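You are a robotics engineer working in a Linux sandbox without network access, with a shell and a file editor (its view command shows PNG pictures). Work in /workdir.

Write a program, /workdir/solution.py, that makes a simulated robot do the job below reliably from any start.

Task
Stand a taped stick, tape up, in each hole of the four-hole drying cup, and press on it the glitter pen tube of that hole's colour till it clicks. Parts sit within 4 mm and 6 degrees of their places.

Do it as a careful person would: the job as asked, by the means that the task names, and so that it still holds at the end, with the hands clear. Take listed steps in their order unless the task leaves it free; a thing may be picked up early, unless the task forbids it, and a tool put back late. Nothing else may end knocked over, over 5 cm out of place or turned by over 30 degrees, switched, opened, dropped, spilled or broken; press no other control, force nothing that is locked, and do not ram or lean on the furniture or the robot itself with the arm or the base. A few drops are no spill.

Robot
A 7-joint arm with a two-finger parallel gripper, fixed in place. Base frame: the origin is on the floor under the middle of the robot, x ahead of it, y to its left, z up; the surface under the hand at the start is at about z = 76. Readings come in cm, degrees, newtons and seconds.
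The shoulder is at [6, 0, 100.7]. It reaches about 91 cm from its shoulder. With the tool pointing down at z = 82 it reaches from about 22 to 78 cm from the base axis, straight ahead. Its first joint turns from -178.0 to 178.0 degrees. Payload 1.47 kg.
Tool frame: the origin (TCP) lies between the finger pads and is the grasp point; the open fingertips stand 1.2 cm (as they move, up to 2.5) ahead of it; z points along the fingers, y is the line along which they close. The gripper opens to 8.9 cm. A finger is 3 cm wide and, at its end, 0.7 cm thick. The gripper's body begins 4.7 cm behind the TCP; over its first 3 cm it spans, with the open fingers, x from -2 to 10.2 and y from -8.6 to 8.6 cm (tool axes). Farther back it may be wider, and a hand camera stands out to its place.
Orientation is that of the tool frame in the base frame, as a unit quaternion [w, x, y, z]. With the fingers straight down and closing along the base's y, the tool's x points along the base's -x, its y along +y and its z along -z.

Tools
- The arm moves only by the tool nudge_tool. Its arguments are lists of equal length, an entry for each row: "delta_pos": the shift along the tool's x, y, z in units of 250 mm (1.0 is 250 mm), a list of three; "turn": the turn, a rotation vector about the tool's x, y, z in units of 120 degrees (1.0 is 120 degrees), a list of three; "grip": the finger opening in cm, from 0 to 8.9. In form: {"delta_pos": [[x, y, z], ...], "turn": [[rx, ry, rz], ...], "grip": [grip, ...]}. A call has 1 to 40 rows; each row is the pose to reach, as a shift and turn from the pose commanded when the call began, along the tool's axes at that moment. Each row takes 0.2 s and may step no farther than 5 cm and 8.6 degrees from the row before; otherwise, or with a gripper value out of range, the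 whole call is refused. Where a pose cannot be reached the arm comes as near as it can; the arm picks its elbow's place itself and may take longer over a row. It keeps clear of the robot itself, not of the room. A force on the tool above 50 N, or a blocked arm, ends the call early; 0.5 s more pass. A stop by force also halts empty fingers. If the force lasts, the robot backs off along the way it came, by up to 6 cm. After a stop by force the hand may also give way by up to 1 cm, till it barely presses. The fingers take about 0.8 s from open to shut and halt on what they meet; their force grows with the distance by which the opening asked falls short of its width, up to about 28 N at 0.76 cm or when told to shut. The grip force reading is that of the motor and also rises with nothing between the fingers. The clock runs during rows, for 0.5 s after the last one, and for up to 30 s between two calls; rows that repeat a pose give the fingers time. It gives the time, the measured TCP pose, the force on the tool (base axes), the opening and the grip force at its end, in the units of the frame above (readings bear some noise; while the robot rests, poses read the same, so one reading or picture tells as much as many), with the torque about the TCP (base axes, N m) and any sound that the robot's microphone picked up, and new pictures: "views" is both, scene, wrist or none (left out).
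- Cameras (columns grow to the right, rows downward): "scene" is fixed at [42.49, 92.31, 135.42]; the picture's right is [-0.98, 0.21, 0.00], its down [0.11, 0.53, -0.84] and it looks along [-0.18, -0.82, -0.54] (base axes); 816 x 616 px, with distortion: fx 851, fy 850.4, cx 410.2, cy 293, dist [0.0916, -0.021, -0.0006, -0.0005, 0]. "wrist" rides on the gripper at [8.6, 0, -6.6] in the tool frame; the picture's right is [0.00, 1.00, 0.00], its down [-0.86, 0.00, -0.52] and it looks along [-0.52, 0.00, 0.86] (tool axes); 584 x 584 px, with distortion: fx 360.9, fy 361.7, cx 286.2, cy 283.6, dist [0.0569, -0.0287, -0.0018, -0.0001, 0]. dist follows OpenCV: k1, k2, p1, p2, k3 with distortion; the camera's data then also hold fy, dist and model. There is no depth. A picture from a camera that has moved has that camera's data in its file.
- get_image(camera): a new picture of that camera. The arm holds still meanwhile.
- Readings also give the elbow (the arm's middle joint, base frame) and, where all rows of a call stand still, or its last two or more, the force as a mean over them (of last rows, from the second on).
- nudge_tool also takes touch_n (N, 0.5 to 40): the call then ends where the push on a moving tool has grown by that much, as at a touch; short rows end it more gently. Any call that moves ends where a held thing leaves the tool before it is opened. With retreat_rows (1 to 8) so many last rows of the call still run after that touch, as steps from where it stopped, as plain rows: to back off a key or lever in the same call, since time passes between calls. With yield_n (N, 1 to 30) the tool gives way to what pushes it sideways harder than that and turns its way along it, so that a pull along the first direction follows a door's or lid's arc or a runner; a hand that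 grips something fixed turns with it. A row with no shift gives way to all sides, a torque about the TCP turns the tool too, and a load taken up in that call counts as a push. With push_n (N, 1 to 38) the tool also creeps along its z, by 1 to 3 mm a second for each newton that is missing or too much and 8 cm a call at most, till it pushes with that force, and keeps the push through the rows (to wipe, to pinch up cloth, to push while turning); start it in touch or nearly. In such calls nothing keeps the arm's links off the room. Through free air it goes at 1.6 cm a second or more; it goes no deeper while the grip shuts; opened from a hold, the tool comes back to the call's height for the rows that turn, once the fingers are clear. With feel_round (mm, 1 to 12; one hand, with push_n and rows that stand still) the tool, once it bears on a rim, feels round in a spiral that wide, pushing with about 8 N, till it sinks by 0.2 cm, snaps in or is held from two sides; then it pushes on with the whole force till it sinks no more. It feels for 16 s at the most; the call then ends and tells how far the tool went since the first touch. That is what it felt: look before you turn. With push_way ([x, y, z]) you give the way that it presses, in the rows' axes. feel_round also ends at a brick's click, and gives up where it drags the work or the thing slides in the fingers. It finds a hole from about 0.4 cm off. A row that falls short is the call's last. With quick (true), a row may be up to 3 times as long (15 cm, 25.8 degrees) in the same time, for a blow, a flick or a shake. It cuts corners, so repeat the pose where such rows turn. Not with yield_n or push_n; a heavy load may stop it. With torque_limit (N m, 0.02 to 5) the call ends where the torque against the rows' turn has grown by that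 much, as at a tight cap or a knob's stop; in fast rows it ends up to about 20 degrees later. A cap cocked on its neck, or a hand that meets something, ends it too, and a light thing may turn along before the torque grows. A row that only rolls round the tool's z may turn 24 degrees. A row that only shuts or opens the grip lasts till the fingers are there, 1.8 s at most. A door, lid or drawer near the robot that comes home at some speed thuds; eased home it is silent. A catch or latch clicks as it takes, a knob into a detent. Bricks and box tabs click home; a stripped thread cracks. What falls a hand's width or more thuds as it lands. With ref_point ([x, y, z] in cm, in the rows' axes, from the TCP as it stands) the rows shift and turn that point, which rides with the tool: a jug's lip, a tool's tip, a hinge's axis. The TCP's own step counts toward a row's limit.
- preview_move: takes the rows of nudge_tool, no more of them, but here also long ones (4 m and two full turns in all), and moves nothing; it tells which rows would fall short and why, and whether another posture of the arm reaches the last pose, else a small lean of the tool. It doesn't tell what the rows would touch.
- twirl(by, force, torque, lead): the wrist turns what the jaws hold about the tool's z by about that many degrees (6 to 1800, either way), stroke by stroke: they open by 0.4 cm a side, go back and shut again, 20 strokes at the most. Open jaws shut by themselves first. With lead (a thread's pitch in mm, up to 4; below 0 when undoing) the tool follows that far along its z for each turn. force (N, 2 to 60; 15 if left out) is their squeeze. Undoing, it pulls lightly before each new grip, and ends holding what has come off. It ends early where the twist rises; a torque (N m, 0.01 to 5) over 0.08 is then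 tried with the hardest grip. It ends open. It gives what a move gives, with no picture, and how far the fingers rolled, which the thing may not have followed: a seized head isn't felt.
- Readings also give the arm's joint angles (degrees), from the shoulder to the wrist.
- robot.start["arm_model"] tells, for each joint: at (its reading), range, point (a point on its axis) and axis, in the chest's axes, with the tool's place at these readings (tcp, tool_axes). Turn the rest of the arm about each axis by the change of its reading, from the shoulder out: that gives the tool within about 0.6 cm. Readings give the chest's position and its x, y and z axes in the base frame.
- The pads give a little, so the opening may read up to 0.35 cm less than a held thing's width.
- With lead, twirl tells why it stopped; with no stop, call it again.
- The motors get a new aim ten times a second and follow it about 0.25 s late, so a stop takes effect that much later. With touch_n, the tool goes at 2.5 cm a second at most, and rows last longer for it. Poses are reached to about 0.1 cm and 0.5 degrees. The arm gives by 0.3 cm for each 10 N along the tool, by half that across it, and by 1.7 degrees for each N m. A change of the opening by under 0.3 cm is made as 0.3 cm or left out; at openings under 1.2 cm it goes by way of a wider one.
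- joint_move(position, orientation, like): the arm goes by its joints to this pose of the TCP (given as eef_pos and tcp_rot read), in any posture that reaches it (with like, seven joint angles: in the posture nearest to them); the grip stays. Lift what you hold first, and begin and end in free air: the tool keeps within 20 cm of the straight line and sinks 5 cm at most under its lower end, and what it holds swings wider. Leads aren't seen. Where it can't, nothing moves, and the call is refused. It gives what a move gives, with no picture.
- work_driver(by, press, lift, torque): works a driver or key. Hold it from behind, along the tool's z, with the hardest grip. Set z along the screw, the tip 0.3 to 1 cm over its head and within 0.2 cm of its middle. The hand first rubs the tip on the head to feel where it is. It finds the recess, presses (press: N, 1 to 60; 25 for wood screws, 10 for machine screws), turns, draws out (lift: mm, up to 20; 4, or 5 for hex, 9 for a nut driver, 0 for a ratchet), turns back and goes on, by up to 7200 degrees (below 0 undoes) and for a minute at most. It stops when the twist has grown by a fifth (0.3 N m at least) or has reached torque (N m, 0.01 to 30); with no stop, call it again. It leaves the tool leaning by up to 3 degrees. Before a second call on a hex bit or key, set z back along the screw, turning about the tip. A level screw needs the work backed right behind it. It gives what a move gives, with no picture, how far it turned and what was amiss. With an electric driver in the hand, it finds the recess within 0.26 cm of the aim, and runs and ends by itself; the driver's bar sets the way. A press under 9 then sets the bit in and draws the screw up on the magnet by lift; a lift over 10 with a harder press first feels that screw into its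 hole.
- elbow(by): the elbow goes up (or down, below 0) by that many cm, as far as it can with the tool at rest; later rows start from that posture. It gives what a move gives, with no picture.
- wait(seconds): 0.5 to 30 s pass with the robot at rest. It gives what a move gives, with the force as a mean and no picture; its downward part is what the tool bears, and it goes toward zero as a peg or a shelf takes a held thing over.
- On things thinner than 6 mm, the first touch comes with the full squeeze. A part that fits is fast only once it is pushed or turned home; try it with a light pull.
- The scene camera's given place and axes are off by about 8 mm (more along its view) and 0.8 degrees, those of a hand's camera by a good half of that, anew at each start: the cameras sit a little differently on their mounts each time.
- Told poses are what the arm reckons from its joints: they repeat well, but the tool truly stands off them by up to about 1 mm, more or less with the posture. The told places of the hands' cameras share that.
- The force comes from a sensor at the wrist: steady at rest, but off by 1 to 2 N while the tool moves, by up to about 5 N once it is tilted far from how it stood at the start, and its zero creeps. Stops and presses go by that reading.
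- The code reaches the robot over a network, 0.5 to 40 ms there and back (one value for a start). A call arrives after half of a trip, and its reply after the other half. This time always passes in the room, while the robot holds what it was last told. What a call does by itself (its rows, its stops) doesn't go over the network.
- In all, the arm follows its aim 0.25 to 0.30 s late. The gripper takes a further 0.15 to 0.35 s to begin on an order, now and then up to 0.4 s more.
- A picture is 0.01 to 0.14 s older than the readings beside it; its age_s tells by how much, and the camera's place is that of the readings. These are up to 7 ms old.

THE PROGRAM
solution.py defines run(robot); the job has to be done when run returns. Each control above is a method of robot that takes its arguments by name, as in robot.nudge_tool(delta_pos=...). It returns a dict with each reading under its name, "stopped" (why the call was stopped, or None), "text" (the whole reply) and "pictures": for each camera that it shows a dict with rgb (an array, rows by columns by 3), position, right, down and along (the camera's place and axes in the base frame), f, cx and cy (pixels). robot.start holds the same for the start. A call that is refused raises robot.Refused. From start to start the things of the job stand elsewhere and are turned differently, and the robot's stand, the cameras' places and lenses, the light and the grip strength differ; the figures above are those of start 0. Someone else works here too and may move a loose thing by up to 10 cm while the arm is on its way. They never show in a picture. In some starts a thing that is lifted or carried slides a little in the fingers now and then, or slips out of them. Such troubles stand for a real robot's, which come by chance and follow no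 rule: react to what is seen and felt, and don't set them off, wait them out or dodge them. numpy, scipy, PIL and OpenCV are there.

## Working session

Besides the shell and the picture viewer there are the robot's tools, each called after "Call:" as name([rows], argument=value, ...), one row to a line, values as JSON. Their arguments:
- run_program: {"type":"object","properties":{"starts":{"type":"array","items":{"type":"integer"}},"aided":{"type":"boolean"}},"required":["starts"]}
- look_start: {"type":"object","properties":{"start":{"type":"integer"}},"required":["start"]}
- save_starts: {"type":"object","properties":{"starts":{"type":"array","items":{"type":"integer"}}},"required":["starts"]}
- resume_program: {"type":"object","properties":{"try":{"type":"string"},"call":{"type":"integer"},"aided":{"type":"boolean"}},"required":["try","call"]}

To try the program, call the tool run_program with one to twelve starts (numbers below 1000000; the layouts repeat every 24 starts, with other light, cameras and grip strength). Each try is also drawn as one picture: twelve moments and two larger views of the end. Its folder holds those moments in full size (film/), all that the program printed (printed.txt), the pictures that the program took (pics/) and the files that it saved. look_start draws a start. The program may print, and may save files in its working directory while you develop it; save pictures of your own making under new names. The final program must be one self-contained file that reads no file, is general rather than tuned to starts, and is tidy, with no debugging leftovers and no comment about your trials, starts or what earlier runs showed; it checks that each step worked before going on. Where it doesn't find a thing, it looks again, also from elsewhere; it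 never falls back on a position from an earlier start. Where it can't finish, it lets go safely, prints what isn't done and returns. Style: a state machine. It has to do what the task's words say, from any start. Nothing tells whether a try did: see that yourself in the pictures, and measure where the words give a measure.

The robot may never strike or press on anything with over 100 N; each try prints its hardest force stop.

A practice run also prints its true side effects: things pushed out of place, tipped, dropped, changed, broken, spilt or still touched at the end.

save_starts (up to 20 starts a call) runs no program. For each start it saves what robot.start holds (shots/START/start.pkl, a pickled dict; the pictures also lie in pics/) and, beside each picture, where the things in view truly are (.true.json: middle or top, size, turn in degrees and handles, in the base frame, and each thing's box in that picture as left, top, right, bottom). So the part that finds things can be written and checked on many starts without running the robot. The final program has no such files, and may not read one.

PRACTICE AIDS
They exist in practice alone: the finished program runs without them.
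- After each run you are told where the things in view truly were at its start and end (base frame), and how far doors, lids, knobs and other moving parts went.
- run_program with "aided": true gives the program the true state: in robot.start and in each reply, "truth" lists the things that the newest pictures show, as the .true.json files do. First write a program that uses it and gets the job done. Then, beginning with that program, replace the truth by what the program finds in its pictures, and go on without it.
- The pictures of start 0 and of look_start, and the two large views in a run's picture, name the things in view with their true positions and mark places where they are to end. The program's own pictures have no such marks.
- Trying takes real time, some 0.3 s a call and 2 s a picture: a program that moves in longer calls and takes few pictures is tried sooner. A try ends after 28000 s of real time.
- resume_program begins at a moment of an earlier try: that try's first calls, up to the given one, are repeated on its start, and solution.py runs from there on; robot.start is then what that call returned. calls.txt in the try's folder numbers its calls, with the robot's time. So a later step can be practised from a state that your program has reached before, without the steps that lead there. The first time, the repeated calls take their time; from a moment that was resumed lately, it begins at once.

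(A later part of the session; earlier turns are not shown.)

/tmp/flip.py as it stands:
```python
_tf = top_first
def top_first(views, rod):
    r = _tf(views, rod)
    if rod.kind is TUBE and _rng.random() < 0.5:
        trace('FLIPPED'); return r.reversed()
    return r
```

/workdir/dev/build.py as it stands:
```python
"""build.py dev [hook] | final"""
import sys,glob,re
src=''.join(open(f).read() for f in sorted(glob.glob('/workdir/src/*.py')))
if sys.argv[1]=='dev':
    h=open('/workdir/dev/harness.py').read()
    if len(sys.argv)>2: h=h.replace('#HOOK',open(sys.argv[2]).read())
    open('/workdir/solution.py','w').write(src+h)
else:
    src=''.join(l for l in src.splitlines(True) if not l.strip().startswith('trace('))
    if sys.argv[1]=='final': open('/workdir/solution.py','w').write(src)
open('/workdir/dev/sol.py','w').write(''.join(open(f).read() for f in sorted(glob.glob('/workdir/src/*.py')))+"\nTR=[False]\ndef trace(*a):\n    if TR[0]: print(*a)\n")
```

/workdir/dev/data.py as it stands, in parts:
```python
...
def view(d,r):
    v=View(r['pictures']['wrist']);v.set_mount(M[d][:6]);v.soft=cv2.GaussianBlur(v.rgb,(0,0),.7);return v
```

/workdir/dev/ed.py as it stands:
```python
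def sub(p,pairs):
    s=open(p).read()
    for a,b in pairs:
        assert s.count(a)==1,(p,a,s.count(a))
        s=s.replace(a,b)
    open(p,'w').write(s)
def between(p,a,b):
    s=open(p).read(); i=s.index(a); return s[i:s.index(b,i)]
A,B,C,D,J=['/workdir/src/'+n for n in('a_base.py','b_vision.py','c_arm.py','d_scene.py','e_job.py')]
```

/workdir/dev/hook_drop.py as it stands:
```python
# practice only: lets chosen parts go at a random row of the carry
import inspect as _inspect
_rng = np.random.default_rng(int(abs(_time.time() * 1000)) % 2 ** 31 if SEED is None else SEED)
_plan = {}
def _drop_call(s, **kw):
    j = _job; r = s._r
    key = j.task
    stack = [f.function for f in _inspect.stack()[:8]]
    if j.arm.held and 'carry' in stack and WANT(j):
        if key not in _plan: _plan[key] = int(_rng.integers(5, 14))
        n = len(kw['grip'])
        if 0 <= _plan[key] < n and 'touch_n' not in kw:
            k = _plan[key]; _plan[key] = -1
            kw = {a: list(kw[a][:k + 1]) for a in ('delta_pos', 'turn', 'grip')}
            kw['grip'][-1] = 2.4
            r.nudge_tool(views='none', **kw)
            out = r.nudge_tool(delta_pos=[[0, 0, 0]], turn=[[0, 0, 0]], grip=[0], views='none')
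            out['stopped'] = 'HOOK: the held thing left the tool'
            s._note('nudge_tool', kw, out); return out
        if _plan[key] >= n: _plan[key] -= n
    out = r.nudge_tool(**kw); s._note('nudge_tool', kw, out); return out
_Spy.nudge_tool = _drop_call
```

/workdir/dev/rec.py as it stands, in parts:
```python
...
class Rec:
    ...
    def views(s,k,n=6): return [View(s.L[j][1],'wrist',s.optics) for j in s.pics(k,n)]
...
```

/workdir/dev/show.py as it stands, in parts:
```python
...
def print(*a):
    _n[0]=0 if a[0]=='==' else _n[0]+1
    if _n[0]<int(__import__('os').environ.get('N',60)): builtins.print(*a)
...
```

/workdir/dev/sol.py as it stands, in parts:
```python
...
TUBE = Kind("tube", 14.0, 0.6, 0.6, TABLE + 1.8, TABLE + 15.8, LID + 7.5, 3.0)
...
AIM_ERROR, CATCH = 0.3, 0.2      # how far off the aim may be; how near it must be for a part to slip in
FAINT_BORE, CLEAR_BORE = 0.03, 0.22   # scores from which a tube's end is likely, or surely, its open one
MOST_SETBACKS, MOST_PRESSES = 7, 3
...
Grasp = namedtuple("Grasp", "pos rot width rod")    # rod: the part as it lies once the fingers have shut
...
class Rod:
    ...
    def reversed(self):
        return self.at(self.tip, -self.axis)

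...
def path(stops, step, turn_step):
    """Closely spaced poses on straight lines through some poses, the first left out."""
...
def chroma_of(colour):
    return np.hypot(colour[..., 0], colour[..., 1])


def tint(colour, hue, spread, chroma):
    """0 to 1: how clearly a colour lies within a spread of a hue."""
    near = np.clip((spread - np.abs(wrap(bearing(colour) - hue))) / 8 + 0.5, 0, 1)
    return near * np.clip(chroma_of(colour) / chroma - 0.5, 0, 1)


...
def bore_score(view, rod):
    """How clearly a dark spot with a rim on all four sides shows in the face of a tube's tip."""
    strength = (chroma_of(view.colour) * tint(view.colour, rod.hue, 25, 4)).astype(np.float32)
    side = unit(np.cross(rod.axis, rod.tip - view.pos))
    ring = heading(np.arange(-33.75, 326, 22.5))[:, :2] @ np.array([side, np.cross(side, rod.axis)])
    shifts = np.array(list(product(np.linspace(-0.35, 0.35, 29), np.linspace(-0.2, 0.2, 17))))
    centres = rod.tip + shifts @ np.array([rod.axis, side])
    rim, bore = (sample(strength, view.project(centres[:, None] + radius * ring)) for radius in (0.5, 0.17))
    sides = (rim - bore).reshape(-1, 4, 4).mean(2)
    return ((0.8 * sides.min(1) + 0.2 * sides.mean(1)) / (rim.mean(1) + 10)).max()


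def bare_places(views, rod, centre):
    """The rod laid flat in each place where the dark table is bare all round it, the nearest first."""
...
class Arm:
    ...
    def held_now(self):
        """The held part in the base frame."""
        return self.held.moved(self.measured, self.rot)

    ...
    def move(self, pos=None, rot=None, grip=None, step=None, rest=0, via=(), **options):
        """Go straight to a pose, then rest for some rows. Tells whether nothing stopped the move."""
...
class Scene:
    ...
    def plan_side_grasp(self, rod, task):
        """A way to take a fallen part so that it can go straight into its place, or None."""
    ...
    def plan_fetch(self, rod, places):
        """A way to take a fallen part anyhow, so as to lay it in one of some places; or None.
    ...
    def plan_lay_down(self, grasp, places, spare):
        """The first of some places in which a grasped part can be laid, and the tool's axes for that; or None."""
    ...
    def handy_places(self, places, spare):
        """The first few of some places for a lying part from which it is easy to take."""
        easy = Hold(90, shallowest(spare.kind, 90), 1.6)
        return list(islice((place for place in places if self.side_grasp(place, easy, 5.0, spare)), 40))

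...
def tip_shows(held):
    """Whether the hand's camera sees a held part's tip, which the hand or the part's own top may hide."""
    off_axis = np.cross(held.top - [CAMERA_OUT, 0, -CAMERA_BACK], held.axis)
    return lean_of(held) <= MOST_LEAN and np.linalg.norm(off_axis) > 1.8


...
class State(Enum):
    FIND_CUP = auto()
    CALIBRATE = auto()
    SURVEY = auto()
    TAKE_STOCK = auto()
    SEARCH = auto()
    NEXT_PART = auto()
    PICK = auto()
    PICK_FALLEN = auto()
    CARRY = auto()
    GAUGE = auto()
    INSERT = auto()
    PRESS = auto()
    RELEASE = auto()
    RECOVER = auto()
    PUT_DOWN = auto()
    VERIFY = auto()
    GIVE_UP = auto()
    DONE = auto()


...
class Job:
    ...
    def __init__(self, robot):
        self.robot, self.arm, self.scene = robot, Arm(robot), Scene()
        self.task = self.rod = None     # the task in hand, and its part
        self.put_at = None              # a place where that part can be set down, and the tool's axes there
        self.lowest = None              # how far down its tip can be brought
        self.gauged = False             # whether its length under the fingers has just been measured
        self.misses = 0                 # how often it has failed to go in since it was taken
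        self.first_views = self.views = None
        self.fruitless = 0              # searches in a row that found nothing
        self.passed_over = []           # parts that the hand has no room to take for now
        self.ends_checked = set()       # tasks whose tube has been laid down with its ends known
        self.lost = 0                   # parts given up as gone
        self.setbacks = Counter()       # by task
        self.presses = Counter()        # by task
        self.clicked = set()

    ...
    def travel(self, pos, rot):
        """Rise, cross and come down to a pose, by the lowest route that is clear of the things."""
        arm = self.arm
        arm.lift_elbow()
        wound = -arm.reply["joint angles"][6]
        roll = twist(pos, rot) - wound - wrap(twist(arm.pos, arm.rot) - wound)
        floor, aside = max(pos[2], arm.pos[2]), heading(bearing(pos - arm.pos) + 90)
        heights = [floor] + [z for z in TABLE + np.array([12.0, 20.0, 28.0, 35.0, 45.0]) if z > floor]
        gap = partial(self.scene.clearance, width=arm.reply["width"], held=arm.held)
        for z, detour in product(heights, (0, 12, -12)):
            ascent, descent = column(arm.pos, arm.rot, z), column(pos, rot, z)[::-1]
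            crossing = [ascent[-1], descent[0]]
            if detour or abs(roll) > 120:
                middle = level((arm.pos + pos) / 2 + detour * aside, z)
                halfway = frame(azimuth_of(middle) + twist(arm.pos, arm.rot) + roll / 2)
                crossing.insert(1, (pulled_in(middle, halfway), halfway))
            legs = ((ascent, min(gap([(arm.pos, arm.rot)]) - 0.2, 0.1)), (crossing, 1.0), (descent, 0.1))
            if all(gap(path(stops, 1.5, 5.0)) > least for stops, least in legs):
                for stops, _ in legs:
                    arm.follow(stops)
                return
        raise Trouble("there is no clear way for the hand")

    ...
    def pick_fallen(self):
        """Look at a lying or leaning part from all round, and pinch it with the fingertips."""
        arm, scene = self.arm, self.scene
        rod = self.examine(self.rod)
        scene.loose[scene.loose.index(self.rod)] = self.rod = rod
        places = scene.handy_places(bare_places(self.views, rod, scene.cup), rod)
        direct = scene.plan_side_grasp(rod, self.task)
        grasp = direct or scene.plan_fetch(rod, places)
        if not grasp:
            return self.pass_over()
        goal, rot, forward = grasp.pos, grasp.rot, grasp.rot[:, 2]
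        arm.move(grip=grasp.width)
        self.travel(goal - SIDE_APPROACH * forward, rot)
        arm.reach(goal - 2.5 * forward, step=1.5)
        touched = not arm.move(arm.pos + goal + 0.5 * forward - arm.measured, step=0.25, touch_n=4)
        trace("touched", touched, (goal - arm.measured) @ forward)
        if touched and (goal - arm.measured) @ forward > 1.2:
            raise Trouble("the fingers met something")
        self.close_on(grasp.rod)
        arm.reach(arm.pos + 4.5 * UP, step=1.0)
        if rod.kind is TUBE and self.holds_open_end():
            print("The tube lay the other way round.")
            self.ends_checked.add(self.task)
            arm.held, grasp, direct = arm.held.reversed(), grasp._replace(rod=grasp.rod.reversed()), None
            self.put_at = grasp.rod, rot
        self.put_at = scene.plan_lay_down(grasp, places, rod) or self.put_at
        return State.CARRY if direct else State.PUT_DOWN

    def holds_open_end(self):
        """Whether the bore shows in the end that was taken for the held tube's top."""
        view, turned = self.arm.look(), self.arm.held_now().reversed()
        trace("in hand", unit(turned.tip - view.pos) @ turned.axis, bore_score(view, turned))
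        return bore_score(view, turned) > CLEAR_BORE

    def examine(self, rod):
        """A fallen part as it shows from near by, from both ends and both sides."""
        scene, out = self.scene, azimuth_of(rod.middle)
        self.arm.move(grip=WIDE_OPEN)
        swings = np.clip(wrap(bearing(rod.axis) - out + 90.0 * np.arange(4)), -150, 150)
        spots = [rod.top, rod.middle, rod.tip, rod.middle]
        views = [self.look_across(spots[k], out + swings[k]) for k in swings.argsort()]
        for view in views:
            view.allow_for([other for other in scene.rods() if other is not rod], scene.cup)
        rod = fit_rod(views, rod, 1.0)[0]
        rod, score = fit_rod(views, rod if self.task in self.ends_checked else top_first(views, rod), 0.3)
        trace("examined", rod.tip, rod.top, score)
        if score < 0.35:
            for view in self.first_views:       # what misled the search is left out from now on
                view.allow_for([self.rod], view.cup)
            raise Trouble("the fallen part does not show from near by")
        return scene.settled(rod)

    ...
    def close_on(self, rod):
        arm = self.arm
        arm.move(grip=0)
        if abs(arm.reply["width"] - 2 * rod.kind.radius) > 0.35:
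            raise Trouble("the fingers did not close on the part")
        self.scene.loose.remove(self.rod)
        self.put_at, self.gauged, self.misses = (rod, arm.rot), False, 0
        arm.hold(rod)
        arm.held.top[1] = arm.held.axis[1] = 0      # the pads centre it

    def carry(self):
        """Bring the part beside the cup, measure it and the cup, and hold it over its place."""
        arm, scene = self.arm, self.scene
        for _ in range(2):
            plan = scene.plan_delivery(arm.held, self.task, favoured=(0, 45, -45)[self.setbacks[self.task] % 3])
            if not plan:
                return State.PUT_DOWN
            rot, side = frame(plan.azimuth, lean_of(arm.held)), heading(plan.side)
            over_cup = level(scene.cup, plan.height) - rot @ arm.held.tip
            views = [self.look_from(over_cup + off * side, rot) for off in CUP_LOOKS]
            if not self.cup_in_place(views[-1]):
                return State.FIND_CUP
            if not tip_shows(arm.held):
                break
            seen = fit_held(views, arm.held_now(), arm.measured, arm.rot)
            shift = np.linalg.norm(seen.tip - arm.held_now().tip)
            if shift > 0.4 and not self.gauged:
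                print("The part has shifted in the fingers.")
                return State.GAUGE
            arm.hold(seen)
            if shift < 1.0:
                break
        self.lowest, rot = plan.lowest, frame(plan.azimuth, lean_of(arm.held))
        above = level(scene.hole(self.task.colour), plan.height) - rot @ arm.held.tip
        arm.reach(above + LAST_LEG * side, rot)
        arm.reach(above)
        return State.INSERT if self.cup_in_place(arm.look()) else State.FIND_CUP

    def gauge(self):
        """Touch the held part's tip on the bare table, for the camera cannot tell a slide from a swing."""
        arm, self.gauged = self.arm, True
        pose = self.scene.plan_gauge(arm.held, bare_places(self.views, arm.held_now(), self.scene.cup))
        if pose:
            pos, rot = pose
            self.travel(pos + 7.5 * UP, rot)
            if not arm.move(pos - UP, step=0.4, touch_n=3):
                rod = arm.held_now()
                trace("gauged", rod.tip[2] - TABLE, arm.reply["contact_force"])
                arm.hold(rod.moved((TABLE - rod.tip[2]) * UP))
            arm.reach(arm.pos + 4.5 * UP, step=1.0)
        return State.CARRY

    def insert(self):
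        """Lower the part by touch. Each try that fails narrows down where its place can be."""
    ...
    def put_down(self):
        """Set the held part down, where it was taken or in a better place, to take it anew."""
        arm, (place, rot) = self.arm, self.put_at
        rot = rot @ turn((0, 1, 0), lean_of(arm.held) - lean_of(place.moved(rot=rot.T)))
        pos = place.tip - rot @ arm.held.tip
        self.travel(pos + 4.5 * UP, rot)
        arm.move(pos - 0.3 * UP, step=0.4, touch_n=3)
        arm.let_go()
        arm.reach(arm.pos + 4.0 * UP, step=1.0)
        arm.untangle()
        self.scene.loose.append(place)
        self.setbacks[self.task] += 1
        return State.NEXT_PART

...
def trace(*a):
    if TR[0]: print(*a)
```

```bash
cd /workdir && python - <<'E'
import sys; sys.path.insert(0,'dev')
from ed import *
sub(B,[("""    strength = (chroma_of(view.colour) * tint(view.colour, rod.hue, 25, 4)).astype(np.float32)
""","""    strength = np.float32((chroma_of(view.colour) + view.colour[..., 2]) / 2 * tint(view.colour, rod.hue, 25, 4))
""")])
sub(A,[("FAINT_BORE, CLEAR_BORE = 0.03, 0.22 ","FAINT_BORE, CLEAR_BORE = 0.03, 0.20 ")])
sub(J,[("""        self.put_at = None              # a place where that part can be set down, and the tool's axes there
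""","""        self.grasp = None               # how and where that part was taken
"""),
("""        places = scene.handy_places(bare_places(self.views, rod, scene.cup), rod)
        direct = scene.plan_side_grasp(rod, self.task)
        grasp = direct or scene.plan_fetch(rod, places)
""","""        direct = scene.plan_side_grasp(rod, self.task)
        grasp = direct or scene.plan_fetch(rod, self.places_for(rod))
"""),
(between(J,"""        if rod.kind is TUBE and self.holds_open_end():""","    def examine("),
"""        return State.CARRY if direct else State.PUT_DOWN

    def places_for(self, rod):
        return self.scene.handy_places(bare_places(self.views, rod, self.scene.cup), rod)

"""),
("""        self.put_at, self.gauged, self.misses = (rod, arm.rot), False, 0
""","""        self.grasp, self.gauged, self.misses = Grasp(arm.measured, arm.rot, width, rod), False, 0
"""),
("""        arm = self.arm
        arm.move(grip=0)
""","""        arm, width = self.arm, self.arm.grip
        arm.move(grip=0)
"""),
("""                return State.FIND_CUP
            if not tip_shows(arm.held):
""","""                return State.FIND_CUP
            if self.upside_down(views[-1]):
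                return State.TURN_ROUND
            if not tip_shows(arm.held):
"""),
("""    def gauge(self):
""","""    def upside_down(self, view):
        \"\"\"Whether the bore shows in the upper end of a held tube that had fallen.\"\"\"
        fallen_tube = self.task.kind is TUBE and not self.grasp.rod.upright
        trace("in hand", fallen_tube and bore_score(view, self.arm.held_now().reversed()))
        return fallen_tube and bore_score(view, self.arm.held_now().reversed()) > CLEAR_BORE

    def turn_round(self):
        \"\"\"Name the held tube's ends rightly; it has to be laid down and taken at its other end.\"\"\"
        print("The tube lay the other way round.")
        self.ends_checked.add(self.task)
        self.arm.held, self.grasp = self.arm.held.reversed(), self.grasp._replace(rod=self.grasp.rod.reversed())
        return State.PUT_DOWN

    def gauge(self):
"""),
("""    GAUGE = auto()
""","""    TURN_ROUND = auto()
    GAUGE = auto()
"""),
("""        arm, (place, rot) = self.arm, self.put_at
""","""        arm, rod = self.arm, self.grasp.rod
        better = not rod.upright and self.scene.plan_lay_down(self.grasp, self.places_for(rod), None)
        place, rot = better or (rod, self.grasp.rot)
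""")])
E
grep -n "put_at" src/*.py; python dev/build.py none; cat /tmp/flip.py | head -3; cat dev/show.py | head -40
```

```text
_tf = top_first
def top_first(views, rod):
    r = _tf(views, rod)
import builtins
_n=[0]
def print(*a):
    _n[0]=0 if a[0]=='==' else _n[0]+1
    if _n[0]<int(__import__('os').environ.get('N',60)): builtins.print(*a)
"""show.py rundir... : brief story of runs, with truth beside the fits"""
import sys,re,pickle,numpy as np
np.set_printoptions(precision=2,suppress=True,linewidth=200)
full='-v' in sys.argv
for d in [a for a in sys.argv[1:] if a[0]!='-']:
    print('==',d); L=pickle.load(open(d+'/log.pkl','rb')); task=''; odd=False; up=''
    for l in open(d+'/out.txt'):
        w=l.split()
        if not w or not w[0].isdigit(): print(l.rstrip()[:160]); continue
        k=int(w[0]); l=l.rstrip()
        if w[1]=='STATE':
            task=' '.join(w[3:])
            if w[2]=='PICK_FALLEN': odd=True; print(k,'PICK_FALLEN',task)
            if w[2]=='NEXT_PART': odd=False
            if w[2] in('PUT_DOWN','VERIFY') or (w[2]=='FIND_CUP' and k): print(l)
            continue
        if w[1]=='upright': up=w[-1]; continue
        if w[1]=='fallen':
            sc=w[-1]
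            if float(sc)<0.3: print(k,'nothing',sc)
            continue
        if w[1]=='outline': sc+='/'+w[-1]+' up'+up; continue
        if w[1]=='fitted' and '-f' not in sys.argv and float(sc[:4])>.8: continue
        if w[1] in('fitted','examined'):
            v=[float(x) for x in re.findall(r'-?\d+\.\d*',l)]; mid=(np.array(v[:3])+v[3:6])/2
            T=[t for n,r in L[max(0,k-12):k+1] for t in r.get('truth',[]) if t['name'] in('taped stick','glitter pen tube')]
            t=min(T[::-1],key=lambda t:np.linalg.norm(t['centre']-mid)); ax=np.array(v[3:6])-v[:3]
            print(k,w[1],mid.round(1),sc if w[1]=='fitted' else w[-1],'| err',mid-t['centre'],'az %.0f tilt %.1f'%(np.degrees(np.arctan2(ax[1],ax[0])),np.degrees(np.arccos(ax[2]/np.linalg.norm(ax)))),'true yaw',t['yaw'],'tilt',t['tilt']); continue
        if w[1]=='TROUBLE': print(k,'!',l[len(w[0])+9:][:40],task); continue
        if full or w[1] in('ERROR','END') or (w[1]=='EVENT' and 'HOOK' not in l) or (odd and w[1] not in('delivery','cup','standing','slot','loose','bore','outline','untangled','inserted','tip','slots','room')) or (w[1]=='probe' and 'HOME' not in l) or (w[1]=='pressed' and 'False' in l): print(l[:150])
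    print(open(d+'/printed.txt').read().strip().split('\n')[-1])
    P=[r for n,r in L if 'wrist' in r.get('pictures',{})][-6:]
    T={tuple(t['centre']) for r in P for t in r.get('truth',[]) if t['name']=='glitter pen tube'}
    builtins.print('   tubes at end z:',sorted(c[2] for c in T))
```

```bash
cd /workdir && { echo "SEED = None"; echo "def WANT(j): return len(j.scene.placed) in (4, 6)"; cat dev/hook_drop.py /tmp/flip.py; } > /tmp/h.py; python dev/build.py dev /tmp/h.py; python -c "import ast;ast.parse(open('solution.py').read())"
```

```text
(no output)
```

Call:
run_program(starts=[16,44,54,58,59,61], aided=true)

```text
start 16: the program ran to its end; ended at 1154 s after 656 calls; force stops 0; side effects: none; picture: runs/032_start16/film.png
truly, at the start (base frame, cm): four-hole drying cup middle [55.9, 39.7, 81.6], turned -7.0 degrees; taped stick middle [32.7, 50.9, 84.8], turned -40.0 degrees; taped stick middle [35.9, 48.2, 84.8], turned -40.0 degrees; taped stick middle [39.1, 45.5, 84.8], turned -40.0 degrees; taped stick middle [42.3, 42.7, 84.8], turned -40.0 degrees; glitter pen tube middle [72.3, 24.3, 84.8], turned -26.0 degrees; glitter pen tube middle [64.7, 28.0, 84.8], turned -26.0 degrees; glitter pen tube middle [76.0, 22.4, 84.8], turned -26.0 degrees; glitter pen tube middle [68.5, 26.2, 84.8], turned -26.0 degrees
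truly, at the end (base frame, cm): four-hole drying cup middle [56.0, 39.7, 81.6], turned -7.0 degrees; taped stick middle [53.6, 37.9, 86.4], turned -64.0 degrees; taped stick middle [54.1, 42.0, 86.4], turned -79.0 degrees; taped stick middle [57.7, 37.4, 86.5], turned -75.0 degrees; taped stick middle [58.3, 41.5, 86.5], turned -82.0 degrees; glitter pen tube middle [54.1, 42.0, 98.7], turned 55.0 degrees; glitter pen tube middle [58.3, 41.7, 98.7], turned 45.0 degrees; glitter pen tube middle [57.7, 37.5, 98.7], turned -118.0 degrees; glitter pen tube middle [103.7, 34.1, 76.7], turned -119.0 degrees; stick block middle [37.5, 46.8, 77.8], turned -40.0 degrees
truly, parts that move: scale tare button slides from 0 (shut) to 2 (open) mm: -0 at the start, -0 to -0 on the way, -0 at the end; bottle tip cap turns from 0 (shut) to 100 (open) degrees: 72 at the start, 72 to 72 on the way, 72 at the end
CARRY: the part slipped out of the fingers
CARRY: the part slipped out of the fingers
INSERT: the part did not go in
INSERT: the part did not go in
PUT_DOWN: the part slipped out of the fingers
CARRY: the part slipped out of the fingers
PICK: the part is not where it was
The tube lay the other way round.
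Not done: tube of the yellow hole

start 44: the program ran to its end; ended at 1026 s after 561 calls; force stops 0; side effects: none; picture: runs/032_start44/film.png
truly, at the start (base frame, cm): four-hole drying cup middle [47.1, 50.1, 81.6], turned -78.0 degrees; taped stick middle [30.4, 68.6, 84.8], turned -71.0 degrees; taped stick middle [31.8, 64.7, 84.8], turned -71.0 degrees; taped stick middle [33.2, 60.7, 84.8], turned -71.0 degrees; taped stick middle [34.6, 56.7, 84.8], turned -71.0 degrees; glitter pen tube middle [57.9, 32.6, 84.8], turned -38.0 degrees; glitter pen tube middle [51.3, 37.8, 84.8], turned -38.0 degrees; glitter pen tube middle [61.2, 30.0, 84.8], turned -38.0 degrees; glitter pen tube middle [54.6, 35.2, 84.8], turned -38.0 degrees
truly, at the end (base frame, cm): four-hole drying cup middle [47.1, 50.1, 81.6], turned -78.0 degrees; taped stick middle [45.4, 47.6, 86.4], turned -90.0 degrees; taped stick middle [44.6, 51.7, 86.4], turned -100.0 degrees; taped stick middle [49.4, 48.4, 86.4], turned -88.0 degrees; taped stick middle [48.6, 52.4, 86.4], turned -83.0 degrees; glitter pen tube middle [21.9, 4.8, 5.2], turned 163.0 degrees; glitter pen tube middle [49.4, 48.4, 98.7], turned 38.0 degrees; glitter pen tube middle [45.4, 47.6, 98.7], turned -33.0 degrees; glitter pen tube middle [44.7, 51.6, 98.7], turned 65.0 degrees; stick block middle [32.5, 62.7, 77.8], turned -71.0 degrees; peg block middle [56.2, 33.9, 78.3], turned -39.0 degrees
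truly, parts that move: scale tare button slides from 0 (shut) to 2 (open) mm: -0 at the start, -0 to -0 on the way, -0 at the end
CARRY: the part slipped out of the fingers
The tube lay the other way round.
The tube lay the other way round.
CARRY: the part slipped out of the fingers
PICK: the fingers did not close on the part
PICK_FALLEN: the fallen part does not show from near by
CARRY: the part slipped out of the fingers
Not done: tube of the teal hole

start 54: the program ran to its end; ended at 1474 s after 854 calls; force stops 0; side effects: none; picture: runs/032_start54/film.png
truly, at the start (base frame, cm): four-hole drying cup middle [53.1, 35.7, 81.6], turned 161.0 degrees; taped stick middle [38.9, 55.9, 84.8], turned -63.0 degrees; taped stick middle [40.8, 52.2, 84.8], turned -63.0 degrees; taped stick middle [42.8, 48.4, 84.8], turned -63.0 degrees; taped stick middle [44.7, 44.7, 84.8], turned -63.0 degrees; glitter pen tube middle [74.2, 25.2, 84.8], turned -32.0 degrees; glitter pen tube middle [67.1, 29.7, 84.8], turned -32.0 degrees; glitter pen tube middle [77.8, 23.0, 84.8], turned -32.0 degrees; glitter pen tube middle [70.7, 27.5, 84.8], turned -32.0 degrees
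truly, at the end (base frame, cm): four-hole drying cup middle [53.1, 35.7, 81.6], turned 161.0 degrees; taped stick middle [50.5, 34.5, 86.4], turned -85.0 degrees; taped stick middle [51.8, 38.3, 86.4], turned -109.0 degrees; taped stick middle [54.4, 33.1, 86.4], turned -81.0 degrees; taped stick middle [55.8, 37.0, 86.4], turned -74.0 degrees; glitter pen tube middle [67.2, 43.2, 76.6], turned -145.0 degrees; glitter pen tube middle [62.9, 20.8, 76.6], turned 70.0 degrees; glitter pen tube middle [51.8, 38.3, 98.7], turned 20.0 degrees; glitter pen tube middle [55.8, 37.0, 98.7], turned 118.0 degrees; stick block middle [41.8, 50.2, 77.8], turned -63.0 degrees
truly, parts that move: scale tare button slides from 0 (shut) to 2 (open) mm: -0 at the start, -0 to -0 on the way, -0 at the end; bottle tip cap turns from 0 (shut) to 100 (open) degrees: 72 at the start, 72 to 72 on the way, 72 at the end
CARRY: the part slipped out of the fingers
CARRY: the part slipped out of the fingers
PICK_FALLEN: the hand did not get to its place
PICK_FALLEN: the hand did not get to its place
CARRY: the part slipped out of the fingers
The tube lay the other way round.
PICK_FALLEN: the hand did not get to its place
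PICK_FALLEN: the hand did not get to its place
PICK_FALLEN: the hand did not get to its place
PICK_FALLEN: the fallen part does not show from near by
PICK: the fingers did not close on the part
PICK: the fingers did not close on the part
PICK_FALLEN: the hand did not get to its place
PICK_FALLEN: the hand did not get to its place
PICK: the fingers did not close on the part
PICK: the part is not where it was
Not done: tube of the orange hole, tube of the teal hole

start 58: the program ran to its end; ended at 782 s after 474 calls; force stops 0; side effects: dry tube orange on the floor; picture: runs/032_start58/film.png
truly, at the start (base frame, cm): four-hole drying cup middle [37.6, 37.8, 81.6], turned -81.0 degrees; taped stick middle [35.6, 57.7, 84.8], turned -48.0 degrees; taped stick middle [38.4, 54.6, 84.8], turned -48.0 degrees; taped stick middle [41.2, 51.5, 84.8], turned -48.0 degrees; taped stick middle [44.1, 48.4, 84.8], turned -48.0 degrees; glitter pen tube middle [56.3, 24.2, 84.8], turned -62.0 degrees; glitter pen tube middle [52.4, 31.6, 84.8], turned -62.0 degrees; glitter pen tube middle [58.3, 20.5, 84.8], turned -62.0 degrees; glitter pen tube middle [54.3, 27.9, 84.8], turned -62.0 degrees; stick block middle [39.8, 53.1, 77.8], turned -48.0 degrees; peg block middle [55.3, 26.1, 78.3], turned -62.0 degrees; wooden coaster middle [59.4, 53.1, 76.4], turned -50.0 degrees; tile coaster middle [67.9, 44.6, 76.4], turned -41.0 degrees
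truly, at the end (base frame, cm): four-hole drying cup middle [37.6, 37.8, 81.6], turned -81.0 degrees; taped stick middle [35.8, 35.4, 86.4], turned -58.0 degrees; taped stick middle [35.2, 39.4, 86.4], turned -102.0 degrees; taped stick middle [39.8, 36.1, 86.4], turned -72.0 degrees; taped stick middle [39.2, 40.2, 86.4], turned -64.0 degrees; glitter pen tube middle [39.2, 40.2, 98.7], turned -86.0 degrees; glitter pen tube middle [44.6, -10.3, 0.6], turned 87.0 degrees; glitter pen tube middle [35.8, 35.4, 98.7], turned 37.0 degrees; glitter pen tube middle [35.2, 39.4, 98.7], turned -112.0 degrees; stick block middle [39.9, 53.0, 77.8], turned -48.0 degrees
truly, parts that move: scale tare button slides from 0 (shut) to 2 (open) mm: -0 at the start, -0 to -0 on the way, -0 at the end
CARRY: the part slipped out of the fingers
The tube lay the other way round.
CARRY: the part slipped out of the fingers
CARRY: the part slipped out of the fingers
Not done: tube of the orange hole

start 59: the program ran to its end; ended at 613 s after 373 calls; force stops 0; side effects: none; picture: runs/032_start59/film.png
truly, at the start (base frame, cm): four-hole drying cup middle [46.2, 39.6, 81.6], turned 124.0 degrees; taped stick middle [30.3, 53.7, 84.8], turned -11.0 degrees; taped stick middle [34.4, 53.0, 84.8], turned -11.0 degrees; taped stick middle [38.6, 52.2, 84.8], turned -11.0 degrees; taped stick middle [42.7, 51.4, 84.8], turned -11.0 degrees; glitter pen tube middle [59.9, 25.7, 84.8], turned -55.0 degrees; glitter pen tube middle [55.1, 32.6, 84.8], turned -55.0 degrees; glitter pen tube middle [62.3, 22.3, 84.8], turned -55.0 degrees; glitter pen tube middle [57.5, 29.1, 84.8], turned -55.0 degrees; stick block middle [36.5, 52.6, 77.8], turned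 -11.0 degrees; peg block middle [58.7, 27.4, 78.3], turned -55.0 degrees
truly, at the end (base frame, cm): four-hole drying cup middle [46.2, 39.6, 81.6], turned 124.0 degrees; taped stick middle [43.3, 40.2, 86.4], turned -58.0 degrees; taped stick middle [45.6, 36.7, 86.4], turned -63.0 degrees; taped stick middle [46.7, 42.4, 86.4], turned -97.0 degrees; taped stick middle [49.1, 39.2, 86.5], turned -65.0 degrees; glitter pen tube middle [45.6, 36.7, 98.7], turned -135.0 degrees; glitter pen tube middle [43.3, 40.2, 98.7], turned 48.0 degrees; glitter pen tube middle [46.7, 42.5, 98.7], turned -37.0 degrees; glitter pen tube middle [49.2, 39.3, 98.7], turned -41.0 degrees; stick block middle [36.5, 52.6, 77.8], turned -11.0 degrees
truly, parts that move: scale tare button slides from 0 (shut) to 2 (open) mm: -0 at the start, -0 to -0 on the way, -0 at the end
CARRY: the part slipped out of the fingers
CARRY: the part slipped out of the fingers
All four sticks stand in the cup with their tubes on.

start 61: the program ran to its end; ended at 566 s after 356 calls; force stops 0; side effects: none; picture: runs/032_start61/film.png
truly, at the start (base frame, cm): four-hole drying cup middle [54.5, 40.3, 81.6], turned -113.0 degrees; taped stick middle [42.3, 60.4, 84.8], turned -58.0 degrees; taped stick middle [44.5, 56.8, 84.8], turned -58.0 degrees; taped stick middle [46.7, 53.3, 84.8], turned -58.0 degrees; taped stick middle [49.0, 49.7, 84.8], turned -58.0 degrees; glitter pen tube middle [66.9, 17.2, 84.8], turned -78.0 degrees; glitter pen tube middle [65.1, 25.4, 84.8], turned -78.0 degrees; glitter pen tube middle [67.8, 13.1, 84.8], turned -78.0 degrees; glitter pen tube middle [66.0, 21.3, 84.8], turned -78.0 degrees
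truly, at the end (base frame, cm): four-hole drying cup middle [54.5, 40.3, 81.6], turned -113.0 degrees; taped stick middle [51.8, 39.1, 86.4], turned -76.0 degrees; taped stick middle [53.4, 42.9, 86.4], turned -100.0 degrees; taped stick middle [55.5, 37.6, 86.4], turned -72.0 degrees; taped stick middle [57.2, 41.3, 86.4], turned -68.0 degrees; glitter pen tube middle [57.2, 41.3, 98.7], turned -94.0 degrees; glitter pen tube middle [55.5, 37.6, 98.7], turned -51.0 degrees; glitter pen tube middle [51.8, 39.1, 98.7], turned -49.0 degrees; glitter pen tube middle [53.4, 42.9, 98.7], turned -115.0 degrees; stick block middle [45.8, 54.9, 77.8], turned -58.0 degrees
truly, parts that move: scale tare button slides from 0 (shut) to 2 (open) mm: -0 at the start, -0 to -0 on the way, -0 at the end
CARRY: the part slipped out of the fingers
The part has shifted in the fingers.
CARRY: the part slipped out of the fingers
All four sticks stand in the cup with their tubes on.
```

```bash
cd /workdir && N=60 python dev/show.py runs/032_start54 runs/032_start16 runs/032_start44 | cut -c1-170
```

```text
== runs/032_start54
155 ! the part slipped out of the fingers ('tube', 'yellow')
176 fitted [69.5 27.  84.8] 0.55/0.29 up0.70 | err [0.07 0.07 0.  ] az 0 tilt 0.0 true yaw 0.0 tilt 0
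261 ! the part slipped out of the fingers ('tube', 'teal')
282 PICK_FALLEN ('tube', 'teal')
289 ! the hand did not get to its place ('tube', 'teal')
309 PICK_FALLEN ('tube', 'teal')
316 ! the hand did not get to its place ('tube', 'teal')
348 ! the part slipped out of the fingers ('tube', 'orange')
369 PICK_FALLEN ('tube', 'orange')
386 examined [62.8 35.3 76.7] 0.65 | err [-0.03 -0.03  0.14] az -157 tilt 90.2 true yaw 113.0 tilt 90
386 fetch 17 90 7.00 -1
392 touched True 0.12
394 STATE PUT_DOWN ('tube', 'orange')
401 PICK_FALLEN ('tube', 'orange')
414 FLIPPED
414 examined [63.5 20.6 76.7] 0.65 | err [ 0.25 -0.06  0.14] az -20 tilt 89.9 true yaw 70.0 tilt 90
414 side grasp 90 1.70 1.60
419 touched True 0.23
427 in hand 0.42
427 STATE PUT_DOWN ('tube', 'orange')
432 PICK_FALLEN ('tube', 'teal')
440 ! the hand did not get to its place ('tube', 'teal')
460 PICK_FALLEN ('tube', 'teal')
467 ! the hand did not get to its place ('tube', 'teal')
487 PICK_FALLEN ('tube', 'teal')
498 ! the hand did not get to its place ('tube', 'teal')
499 untangle [-144.5  -45.7  149.5   24.3   23.1  112.5   70.3] [-107.3   33.3  150.8  112.4  -23.3   73.7   18. ]
520 fitted [37.6 51.2 77.4] 0.56/0.32 up0.24 | err [-14.16  12.9   -9.  ] az -96 tilt 30.0 true yaw -109.0 tilt 0
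520 PICK_FALLEN ('tube', 'orange')
535 FLIPPED
535 examined [38.  51.6 79.5] 0.26 | err [-13.85  13.27  -6.91] az 53 tilt 155.5 true yaw -109.0 tilt 0
535 ! the fallen part does not show from near  ('tube', 'orange')
536 untangle [ -94.9  -31.9  151.8   96.7   17.9   55.7 -123.8] [-86.8  30.7 158.7 113.4 -16.1  70.8  12.9]
567 ! the fingers did not close on the part ('tube', 'orange')
598 ! the fingers did not close on the part ('tube', 'orange')
619 fitted [38.9 48.5 78.6] 0.56/0.32 up0.30 | err [-12.89  10.17  -7.8 ] az -82 tilt 28.0 true yaw -109.0 tilt 0
619 PICK_FALLEN ('tube', 'teal')
626 ! the hand did not get to its place ('tube', 'teal')
684 PICK_FALLEN ('tube', 'teal')
691 ! the hand did not get to its place ('tube', 'teal')
740 ! the fingers did not close on the part ('tube', 'orange')
806 ! the part is not where it was ('tube', 'orange')
845 STATE VERIFY None
851 END clock 1474.00 cpu 129.15
Not done: tube of the orange hole, tube of the teal hole
   tubes at end z: [76.6, 76.6, 98.7, 98.7]
== runs/032_start16
154 ! the part slipped out of the fingers ('tube', 'orange')
253 ! the part slipped out of the fingers ('tube', 'red')
274 PICK_FALLEN ('tube', 'red')
290 examined [74.1 16.  77.6] 0.69 | err [-0.01 -0.02 -0.01] az -61 tilt 98.2 true yaw 20.0 tilt 98
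290 side grasp 90 2.00 1.60
297 touched True 0.00
305 in hand -0.26
313 probe [0. 0. 0.] Probe.BESIDE [1.0, -1.0, -0.2]
318 probe [-0.84 -0.54  0.  ] Probe.BESIDE [1.6, -1.0, -0.2]
323 probe [ 0.54 -0.84  0.  ] Probe.BESIDE [1.3, -0.6, -0.6]
328 probe [-0.54  0.84  0.  ] Probe.BESIDE [1.2, -0.8, -0.2]
333 probe [0.84 0.54 0.  ] Probe.BESIDE [1.1, -0.6, -0.3]
338 probe [0. 0. 0.] Probe.BESIDE [1.1, -0.8, -0.4]
343 probe [-0.3  -1.14  0.  ] Probe.BESIDE [1.2, -0.4, -0.3]
343 ! the part did not go in ('tube', 'red')
345 untangle [  -2.8    7.5   18.9  113.   101.1   67.5 -123. ] [-17.7 -20.6  32.9  79.4  18.7  93.2 -12.9]
351 in hand -0.14
359 probe [0. 0. 0.] Probe.BESIDE [1.3, -0.7, -0.5]
364 probe [-0.84 -0.54  0.  ] Probe.BESIDE [1.0, -0.8, -0.1]
369 probe [ 0.54 -0.84  0.  ] Probe.BESIDE [1.2, -0.6, 0.1]
374 probe [-0.54  0.84  0.  ] Probe.BESIDE [1.7, -0.3, -0.1]
379 probe [0.84 0.54 0.  ] Probe.BESIDE [0.8, -0.6, -0.3]
384 probe [0. 0. 0.] Probe.BESIDE [0.9, -0.8, 0.1]
389 probe [-0.3  -1.14  0.  ] Probe.BESIDE [1.2, -0.7, -0.4]
394 probe [-1.14  0.3   0.  ] Probe.BESIDE [1.2, -1.1, -0.4]
399 probe [ 1.14 -0.3   0.  ] Probe.BESIDE [1.0, -0.5, -0.2]
404 probe [0.3  1.14 0.  ] Probe.BESIDE [1.1, -0.5, 0.1]
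409 probe [-1.14 -0.72  0.  ] Probe.BESIDE [1.1, -0.9, -0.3]
414 probe [ 0.72 -1.14  0.  ] Probe.BESIDE [1.4, -0.6, -0.2]
418 probe [-0.72  1.14  0.  ] Probe.BESIDE [0.9, -0.9, 0.0]
418 ! the part did not go in ('tube', 'red')
420 untangle [  43.9    8.4  -27.5  112.6  106.7   69.8 -122.1] [ 31.  -16.    3.4  80.5   1.4  90.4  -0.7]
421 STATE PUT_DOWN ('tube', 'red')
424 ! the part slipped out of the fingers ('tube', 'red')
458 ! the part slipped out of the fingers ('tube', 'yellow')
502 fitted [71.3 12.8 76.9] 0.78/0.68 up0.25 | err [ 0.08 -0.04  0.31] az -60 tilt 93.9 true yaw 30.0 tilt 90
502 fitted [27.1 57.3 83. ] 0.57/0.32 up0.34 | err [-26.99  15.32  -3.4 ] az 0 tilt 0.0 true yaw -79.0 tilt 0
506 ! the part is not where it was ('tube', 'yellow')
526 fitted [71.3 12.6 76.6] 0.79/0.69 up0.16 | err [ 0.08 -0.15  0.  ] az -60 tilt 94.3 true yaw 30.0 tilt 90
568 PICK_FALLEN ('tube', 'red')
584 FLIPPED
584 examined [71.  13.1 76.6] 0.61 | err [-0.16  0.32  0.01] az 120 tilt 89.7 true yaw 30.0 tilt 90
584 side grasp 90 1.70 1.60
590 touched True 0.15
598 in hand 0.45
598 STATE PUT_DOWN ('tube', 'red')
603 PICK_FALLEN ('tube', 'red')
616 examined [63.5 14.4 76.6] 0.57 | err [-0.08  0.03 -0.05] az -60 tilt 90.2 true yaw 30.0 tilt 90
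616 side grasp 90 1.70 1.60
621 touched True 0.14
629 in hand -0.49
636 probe [0. 0. 0.] Probe.HOME [2.1, -1.2, 1.5]
640 pressed True 16.50
644 untangle [   8.5   12.3    8.5  114.3  104.5   68.4 -129.6] [ -8.6 -33.6  28.3 113.2  22.8  72.8 -17.9]
648 STATE VERIFY None
653 END clock 1153.80 cpu 62.73
Not done: tube of the yellow hole
   tubes at end z: [76.7, 98.7, 98.7, 98.7, 98.7, 106.3, 106.3]
== runs/032_start44
156 ! the part slipped out of the fingers ('tube', 'teal')
177 PICK_FALLEN ('tube', 'teal')
193 FLIPPED
193 examined [59.8 43.4 76.6] 0.63 | err [ 0.06 -0.19  0.05] az -47 tilt 89.9 true yaw -137.0 tilt 90
193 side grasp 90 2.00 1.60
200 touched True -0.01
208 in hand 0.53
208 STATE PUT_DOWN ('tube', 'teal')
215 untangle [-109.8  -19.7  145.4  122.2   16.8   38.4   84.7] [-93.6  35.4 148.3 112.6 -27.   74.9  21. ]
216 PICK_FALLEN ('tube', 'teal')
230 examined [44.3 35.2 76.7] 0.53 | err [-0.09 -0.01  0.11] az 120 tilt 89.8 true yaw -150.0 tilt 90
230 side grasp 90 2.00 1.60
234 touched True 0.02
242 in hand 0.22
242 STATE PUT_DOWN ('tube', 'teal')
249 untangle [ -58.6  -86.    83.   118.5   86.1   91.4 -137.3] [-72.5 -79.   29.3 106.2  80.5 128.9 -53. ]
264 ! the part slipped out of the fingers ('tube', 'yellow')
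285 nothing 0.00
304 fitted [48.3 33.4 80.2] 0.67/0.56 up0.44 | err [-0.31 -0.2   2.09] az -165 tilt 14.0 true yaw 101.0 tilt 78
323 fitted [32.4 37.8 83. ] 0.66/0.28 up0.61 | err [-12.96  -9.79  -3.4 ] az 0 tilt 0.0 true yaw -90.0 tilt 0
323 nothing 0.21
333 ! the fingers did not close on the part ('tube', 'yellow')
354 fitted [50.  34.3 80.3] 0.70/0.51 up0.45 | err [1.39 0.68 2.18] az 172 tilt 13.8 true yaw 101.0 tilt 78
354 nothing 0.26
354 PICK_FALLEN ('tube', 'yellow')
368 examined [50.5 33.9 79.4] 0.32 | err [1.88 0.32 1.34] az -7 tilt 148.9 true yaw 101.0 tilt 78
368 ! the fallen part does not show from near  ('tube', 'yellow')
388 nothing 0.29
407 fitted [27.6 75.7 84.2] 0.66/0.45 up0.43 | err [-16.98  23.98  -2.16] az -90 tilt 15.6 true yaw -101.0 tilt 0
407 nothing 0.17
419 ! the part slipped out of the fingers ('tube', 'orange')
440 fitted [48.6 33.4 78.1] 0.76/0.71 up0.62 | err [ 0.01 -0.04  0.08] az 26 tilt 77.5 true yaw 109.0 tilt 78
440 nothing 0.00
506 PICK_FALLEN ('tube', 'yellow')
522 examined [48.6 33.4 78.1] 0.70 | err [ 0.04 -0.04  0.14] az 26 tilt 78.2 true yaw 109.0 tilt 78
522 side grasp 90 1.70 4.60
527 touched True 0.20
534 in hand 0.03
541 probe [0. 0. 0.] Probe.HOME [1.4, -2.7, 3.0]
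545 pressed True 18.50
549 untangle [  45.    15.1   30.8  113.4 -110.    75.8  127.5] [ 66.5 -28.5  -8.3 114.1  -5.9  68.9   4.7]
553 STATE VERIFY None
558 END clock 1025.80 cpu 70.86
Not done: tube of the teal hole
   tubes at end z: [5.2, 98.7, 98.7, 98.7, 98.7, 107.3, 107.3]
```

```bash
cd /workdir && cat tmp/calls.py; python tmp/calls.py 032_start54 282 290 | cut -c1-220; python tmp/calls.py 032_start54 425 433 | cut -c1-220
```

```text
import sys,pickle
L=pickle.load(open(f'runs/{sys.argv[1]}/log.pkl','rb'))
for j in range(int(sys.argv[2]),int(sys.argv[3])+1):
    q=L[j][1]; print(j,L[j][0][:5],[round(x,1) for x in q['eef_pos']],q['contact_force'],q['width'],[round(x) for x in q['joint angles']],round(q['elbow'][2]),(q['stopped'] or '')[:70],*[l for l in q['text'].split('\n') if l.startswith('heard') or 'short' in l][:1])
282 nudge [39.2, 35.2, 113.0] [0.0, -0.6, 0.3] 8.49 [-7, -34, 52, 123, -3, 48, 47] 127 
283 nudge [39.2, 35.2, 113.0] [0.0, -0.6, 0.3] 8.49 [-7, -34, 52, 123, -3, 48, 47] 127 
284 nudge [59.6, 21.7, 113.0] [-0.1, -0.9, 0.0] 8.49 [-7, 35, 56, 53, -29, 104, 91] 123 
285 nudge [68.5, 25.2, 92.8] [0.1, -1.0, 0.3] 8.49 [-1, 54, 48, 55, -38, 84, 92] 115 
286 nudge [68.5, 25.2, 92.8] [0.1, -0.8, 0.5] 8.49 [-1, 54, 48, 55, -38, 84, 92] 115 
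287 elbow [68.5, 25.2, 92.8] [0.4, -0.4, 0.5] 8.49 [7, 49, 30, 56, -22, 80, 87] 116 
288 nudge [59.6, 21.7, 112.8] [0.3, -0.7, -0.2] 8.49 [4, 28, 31, 55, -14, 100, 84] 124 
289 nudge [61.9, 24.6, 112.8] [0.5, -0.2, 0.3] 8.49 [18, 48, 27, 20, -22, 114, 76] 117  out of reach, approached as far as the arm can: row 2 (row 2: the arm is stretched; short by 3.8 cm and 7.0 degrees)
290 nudge [58.6, 23.2, 113.0] [0.2, -0.7, 0.5] 8.49 [2, 29, 37, 56, -17, 100, 80] 124 
425 nudge [62.0, 30.4, 111.7] [0.4, 0.1, 0.3] 1.21 [27, 7, 16, 117, -116, 59, 130] 129 
426 nudge [58.9, 32.0, 111.8] [0.7, -0.2, 0.6] 1.21 [29, 5, 18, 119, -112, 62, 129] 130 
427 nudge [58.9, 32.0, 111.8] [0.6, -0.1, 0.6] 1.21 [29, 5, 18, 119, -112, 62, 129] 130 
428 nudge [62.1, 16.8, 111.6] [1.0, -0.3, 0.6] 1.21 [12, 27, 7, 56, -3, 97, 38] 124 
429 nudge [68.3, 18.9, 83.0] [1.2, -0.3, 1.2] 1.21 [13, 44, 6, 77, -4, 60, 39] 118 
430 nudge [68.2, 18.9, 78.5] [0.7, -0.6, 1.3] 1.21 [13, 47, 5, 78, -5, 55, 39] 117 stopped in row 12: the force on the tool changed by as much as was ask
431 nudge [68.2, 18.9, 78.5] [0.9, -0.4, 1.1] 2.39 [13, 47, 5, 78, -5, 55, 39] 117 
432 nudge [68.2, 18.8, 82.5] [1.0, -0.5, 0.4] 2.39 [13, 44, 6, 77, -4, 59, 39] 118 
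433 nudge [68.2, 18.9, 82.5] [1.1, -0.4, 0.7] 8.53 [13, 44, 6, 77, -4, 59, 39] 118 
```

```bash
cd /workdir && python tmp/calls.py 032_start44 228 258 | cut -c1-220
```

```text
228 nudge [40.8, 34.2, 92.6] [0.2, -0.7, -0.2] 8.47 [-2, 9, 48, 117, -8, 58, -142] 129 
229 nudge [40.8, 34.2, 84.5] [-0.3, -0.7, -0.2] 8.47 [2, 18, 44, 122, -17, 47, -135] 127 
230 nudge [40.8, 34.2, 84.6] [-0.3, -0.7, -0.2] 8.47 [2, 18, 44, 122, -17, 47, -135] 128 
231 nudge [40.8, 34.2, 84.6] [-0.3, -0.6, -0.2] 2.33 [2, 18, 44, 122, -17, 47, -135] 128 
232 nudge [41.2, 39.6, 84.6] [-0.1, -0.7, 0.0] 2.33 [20, 20, 31, 116, -17, 43, -59] 127 
233 nudge [41.3, 39.7, 81.1] [0.0, -0.9, 0.0] 2.33 [21, 24, 29, 117, -20, 39, -57] 125 
234 nudge [41.6, 39.8, 78.6] [-0.3, -0.6, 0.4] 2.37 [22, 28, 27, 117, -23, 36, -55] 124 stopped in row 13: the force on the tool changed by as much as was ask
235 nudge [41.6, 39.8, 78.6] [-0.1, -0.5, -0.1] 1.18 [22, 28, 27, 117, -23, 36, -55] 124 
236 nudge [41.5, 39.9, 83.1] [0.0, -0.6, -0.2] 1.18 [20, 23, 30, 116, -18, 42, -58] 126 
237 nudge [41.5, 39.8, 111.6] [0.3, -0.8, -0.8] 1.18 [18, 10, 35, 82, -8, 85, -67] 129 
238 nudge [50.9, 39.4, 111.7] [1.2, -1.8, 1.7] 1.18 [-52, -73, 92, 125, 64, -11, 13] 109 
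239 nudge [50.8, 39.4, 111.7] [0.9, -2.4, 2.0] 1.18 [-52, -74, 91, 125, 64, -11, 13] 109 
240 elbow [50.8, 39.4, 111.7] [0.9, -2.4, 2.0] 1.18 [-52, -74, 91, 125, 64, -11, 13] 109 
241 nudge [49.1, 42.4, 111.7] [0.8, -2.3, 1.9] 1.18 [-51, -86, 86, 123, 65, 1, 20] 103 
242 nudge [49.1, 42.4, 111.7] [0.8, -2.5, 1.6] 1.18 [-51, -86, 86, 123, 65, 1, 20] 103 
243 elbow [49.0, 42.4, 111.7] [0.9, -2.5, 1.6] 1.18 [-51, -85, 86, 123, 62, 0, 22] 104 
244 nudge [37.7, 38.5, 111.7] [0.4, -0.8, 0.0] 1.18 [-70, -62, 61, 86, 63, 115, -130] 117 
245 nudge [37.8, 38.4, 83.1] [0.2, -0.8, -0.3] 1.18 [-59, -87, 82, 118, 86, 93, -137] 103 
246 nudge [37.8, 38.4, 78.6] [0.1, -0.9, 0.6] 1.18 [-58, -89, 87, 119, 91, 89, -138] 101 stopped in row 12: the force on the tool changed by as much as was ask
247 nudge [37.8, 38.4, 78.6] [0.4, -0.5, 0.6] 2.37 [-58, -89, 87, 119, 91, 89, -138] 101 
248 nudge [37.8, 38.4, 82.6] [0.1, -0.8, -0.3] 2.37 [-59, -86, 83, 118, 86, 91, -137] 103 
249 nudge [32.8, 32.4, 120.0] [1.1, -1.0, 0.6] 2.37 [-72, -79, 29, 106, 80, 129, -53] 111 
250 joint [32.6, 32.2, 133.1] [0.9, -1.2, 0.5] 2.37 [49, -16, 1, 79, 0, 91, 0] 130 
251 nudge [32.6, 32.0, 133.1] [0.7, -1.4, 0.4] 2.89 [49, -16, 1, 80, 1, 91, 0] 130 
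252 nudge [35.9, 16.7, 133.2] [0.7, -1.7, -0.2] 2.89 [46, 3, -41, 52, 33, 134, -99] 130 
253 nudge [58.6, 29.5, 100.8] [0.7, -1.3, 0.0] 2.89 [44, 37, -39, 68, 45, 95, -118] 122 
254 nudge [58.6, 29.5, 100.8] [0.7, -1.2, -0.3] 2.89 [44, 37, -39, 68, 44, 95, -118] 122 
255 elbow [58.6, 29.5, 100.8] [0.7, -1.5, -0.7] 2.89 [39, 35, -30, 68, 39, 93, -116] 122 
256 nudge [55.2, 34.2, 100.8] [1.3, -1.3, -0.5] 2.89 [45, 31, -29, 74, 38, 88, -112] 123 
257 nudge [55.2, 34.3, 96.8] [0.7, -1.3, -0.1] 2.89 [46, 31, -28, 79, 39, 82, -114] 123 
258 nudge [55.2, 34.2, 96.8] [0.7, -1.2, -0.2] 2.89 [46, 31, -28, 79, 39, 82, -114] 123 
```

```bash
cd /workdir && grep -E "^ *(288|289)[ :.]" runs/032_start54/calls.txt | cut -c1-600; grep -E "^(28[0-9]|19[0-9]|27[0-9]) " runs/032_start54/out.txt | cut -c1-150 | tail -12; sed -n 1,200p dev/harness.py | grep -n "_note" | head
```

```text
288 463.1 s nudge_tool
289 464.3 s elbow
276 loose ('orange', ([67.17, 29.68, 91.8 ]), 19)
276 STATE SEARCH ('tube', 'teal')
282 standing [ 50.52  34.43 105.7 ] 0.00 0.13 168.53
282 standing [ 54.79  33.19 105.7 ] 0.02 177.56 168.53
282 upright [63.56 42.63 90.  ] 0.02
282 fallen [71.11 37.4  76.6 ] [62.65 48.53 77.27] 1.00
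282 outline 0.64
282 fitted [71.19 37.49 76.8 ] [63.18 48.97 76.96]
282 STATE NEXT_PART ('tube', 'teal')
282 STATE PICK_FALLEN ('tube', 'teal')
289 TROUBLE the hand did not get to its place
289 STATE RECOVER ('tube', 'teal')
14:        s._r = robot; s.start = robot.start; s.Refused = robot.Refused; s._note('start', {}, robot.start)
15:    def _note(s, name, kw, r):
24:            r = getattr(s._r, name)(**kw); s._note(name, kw, r); return r
```

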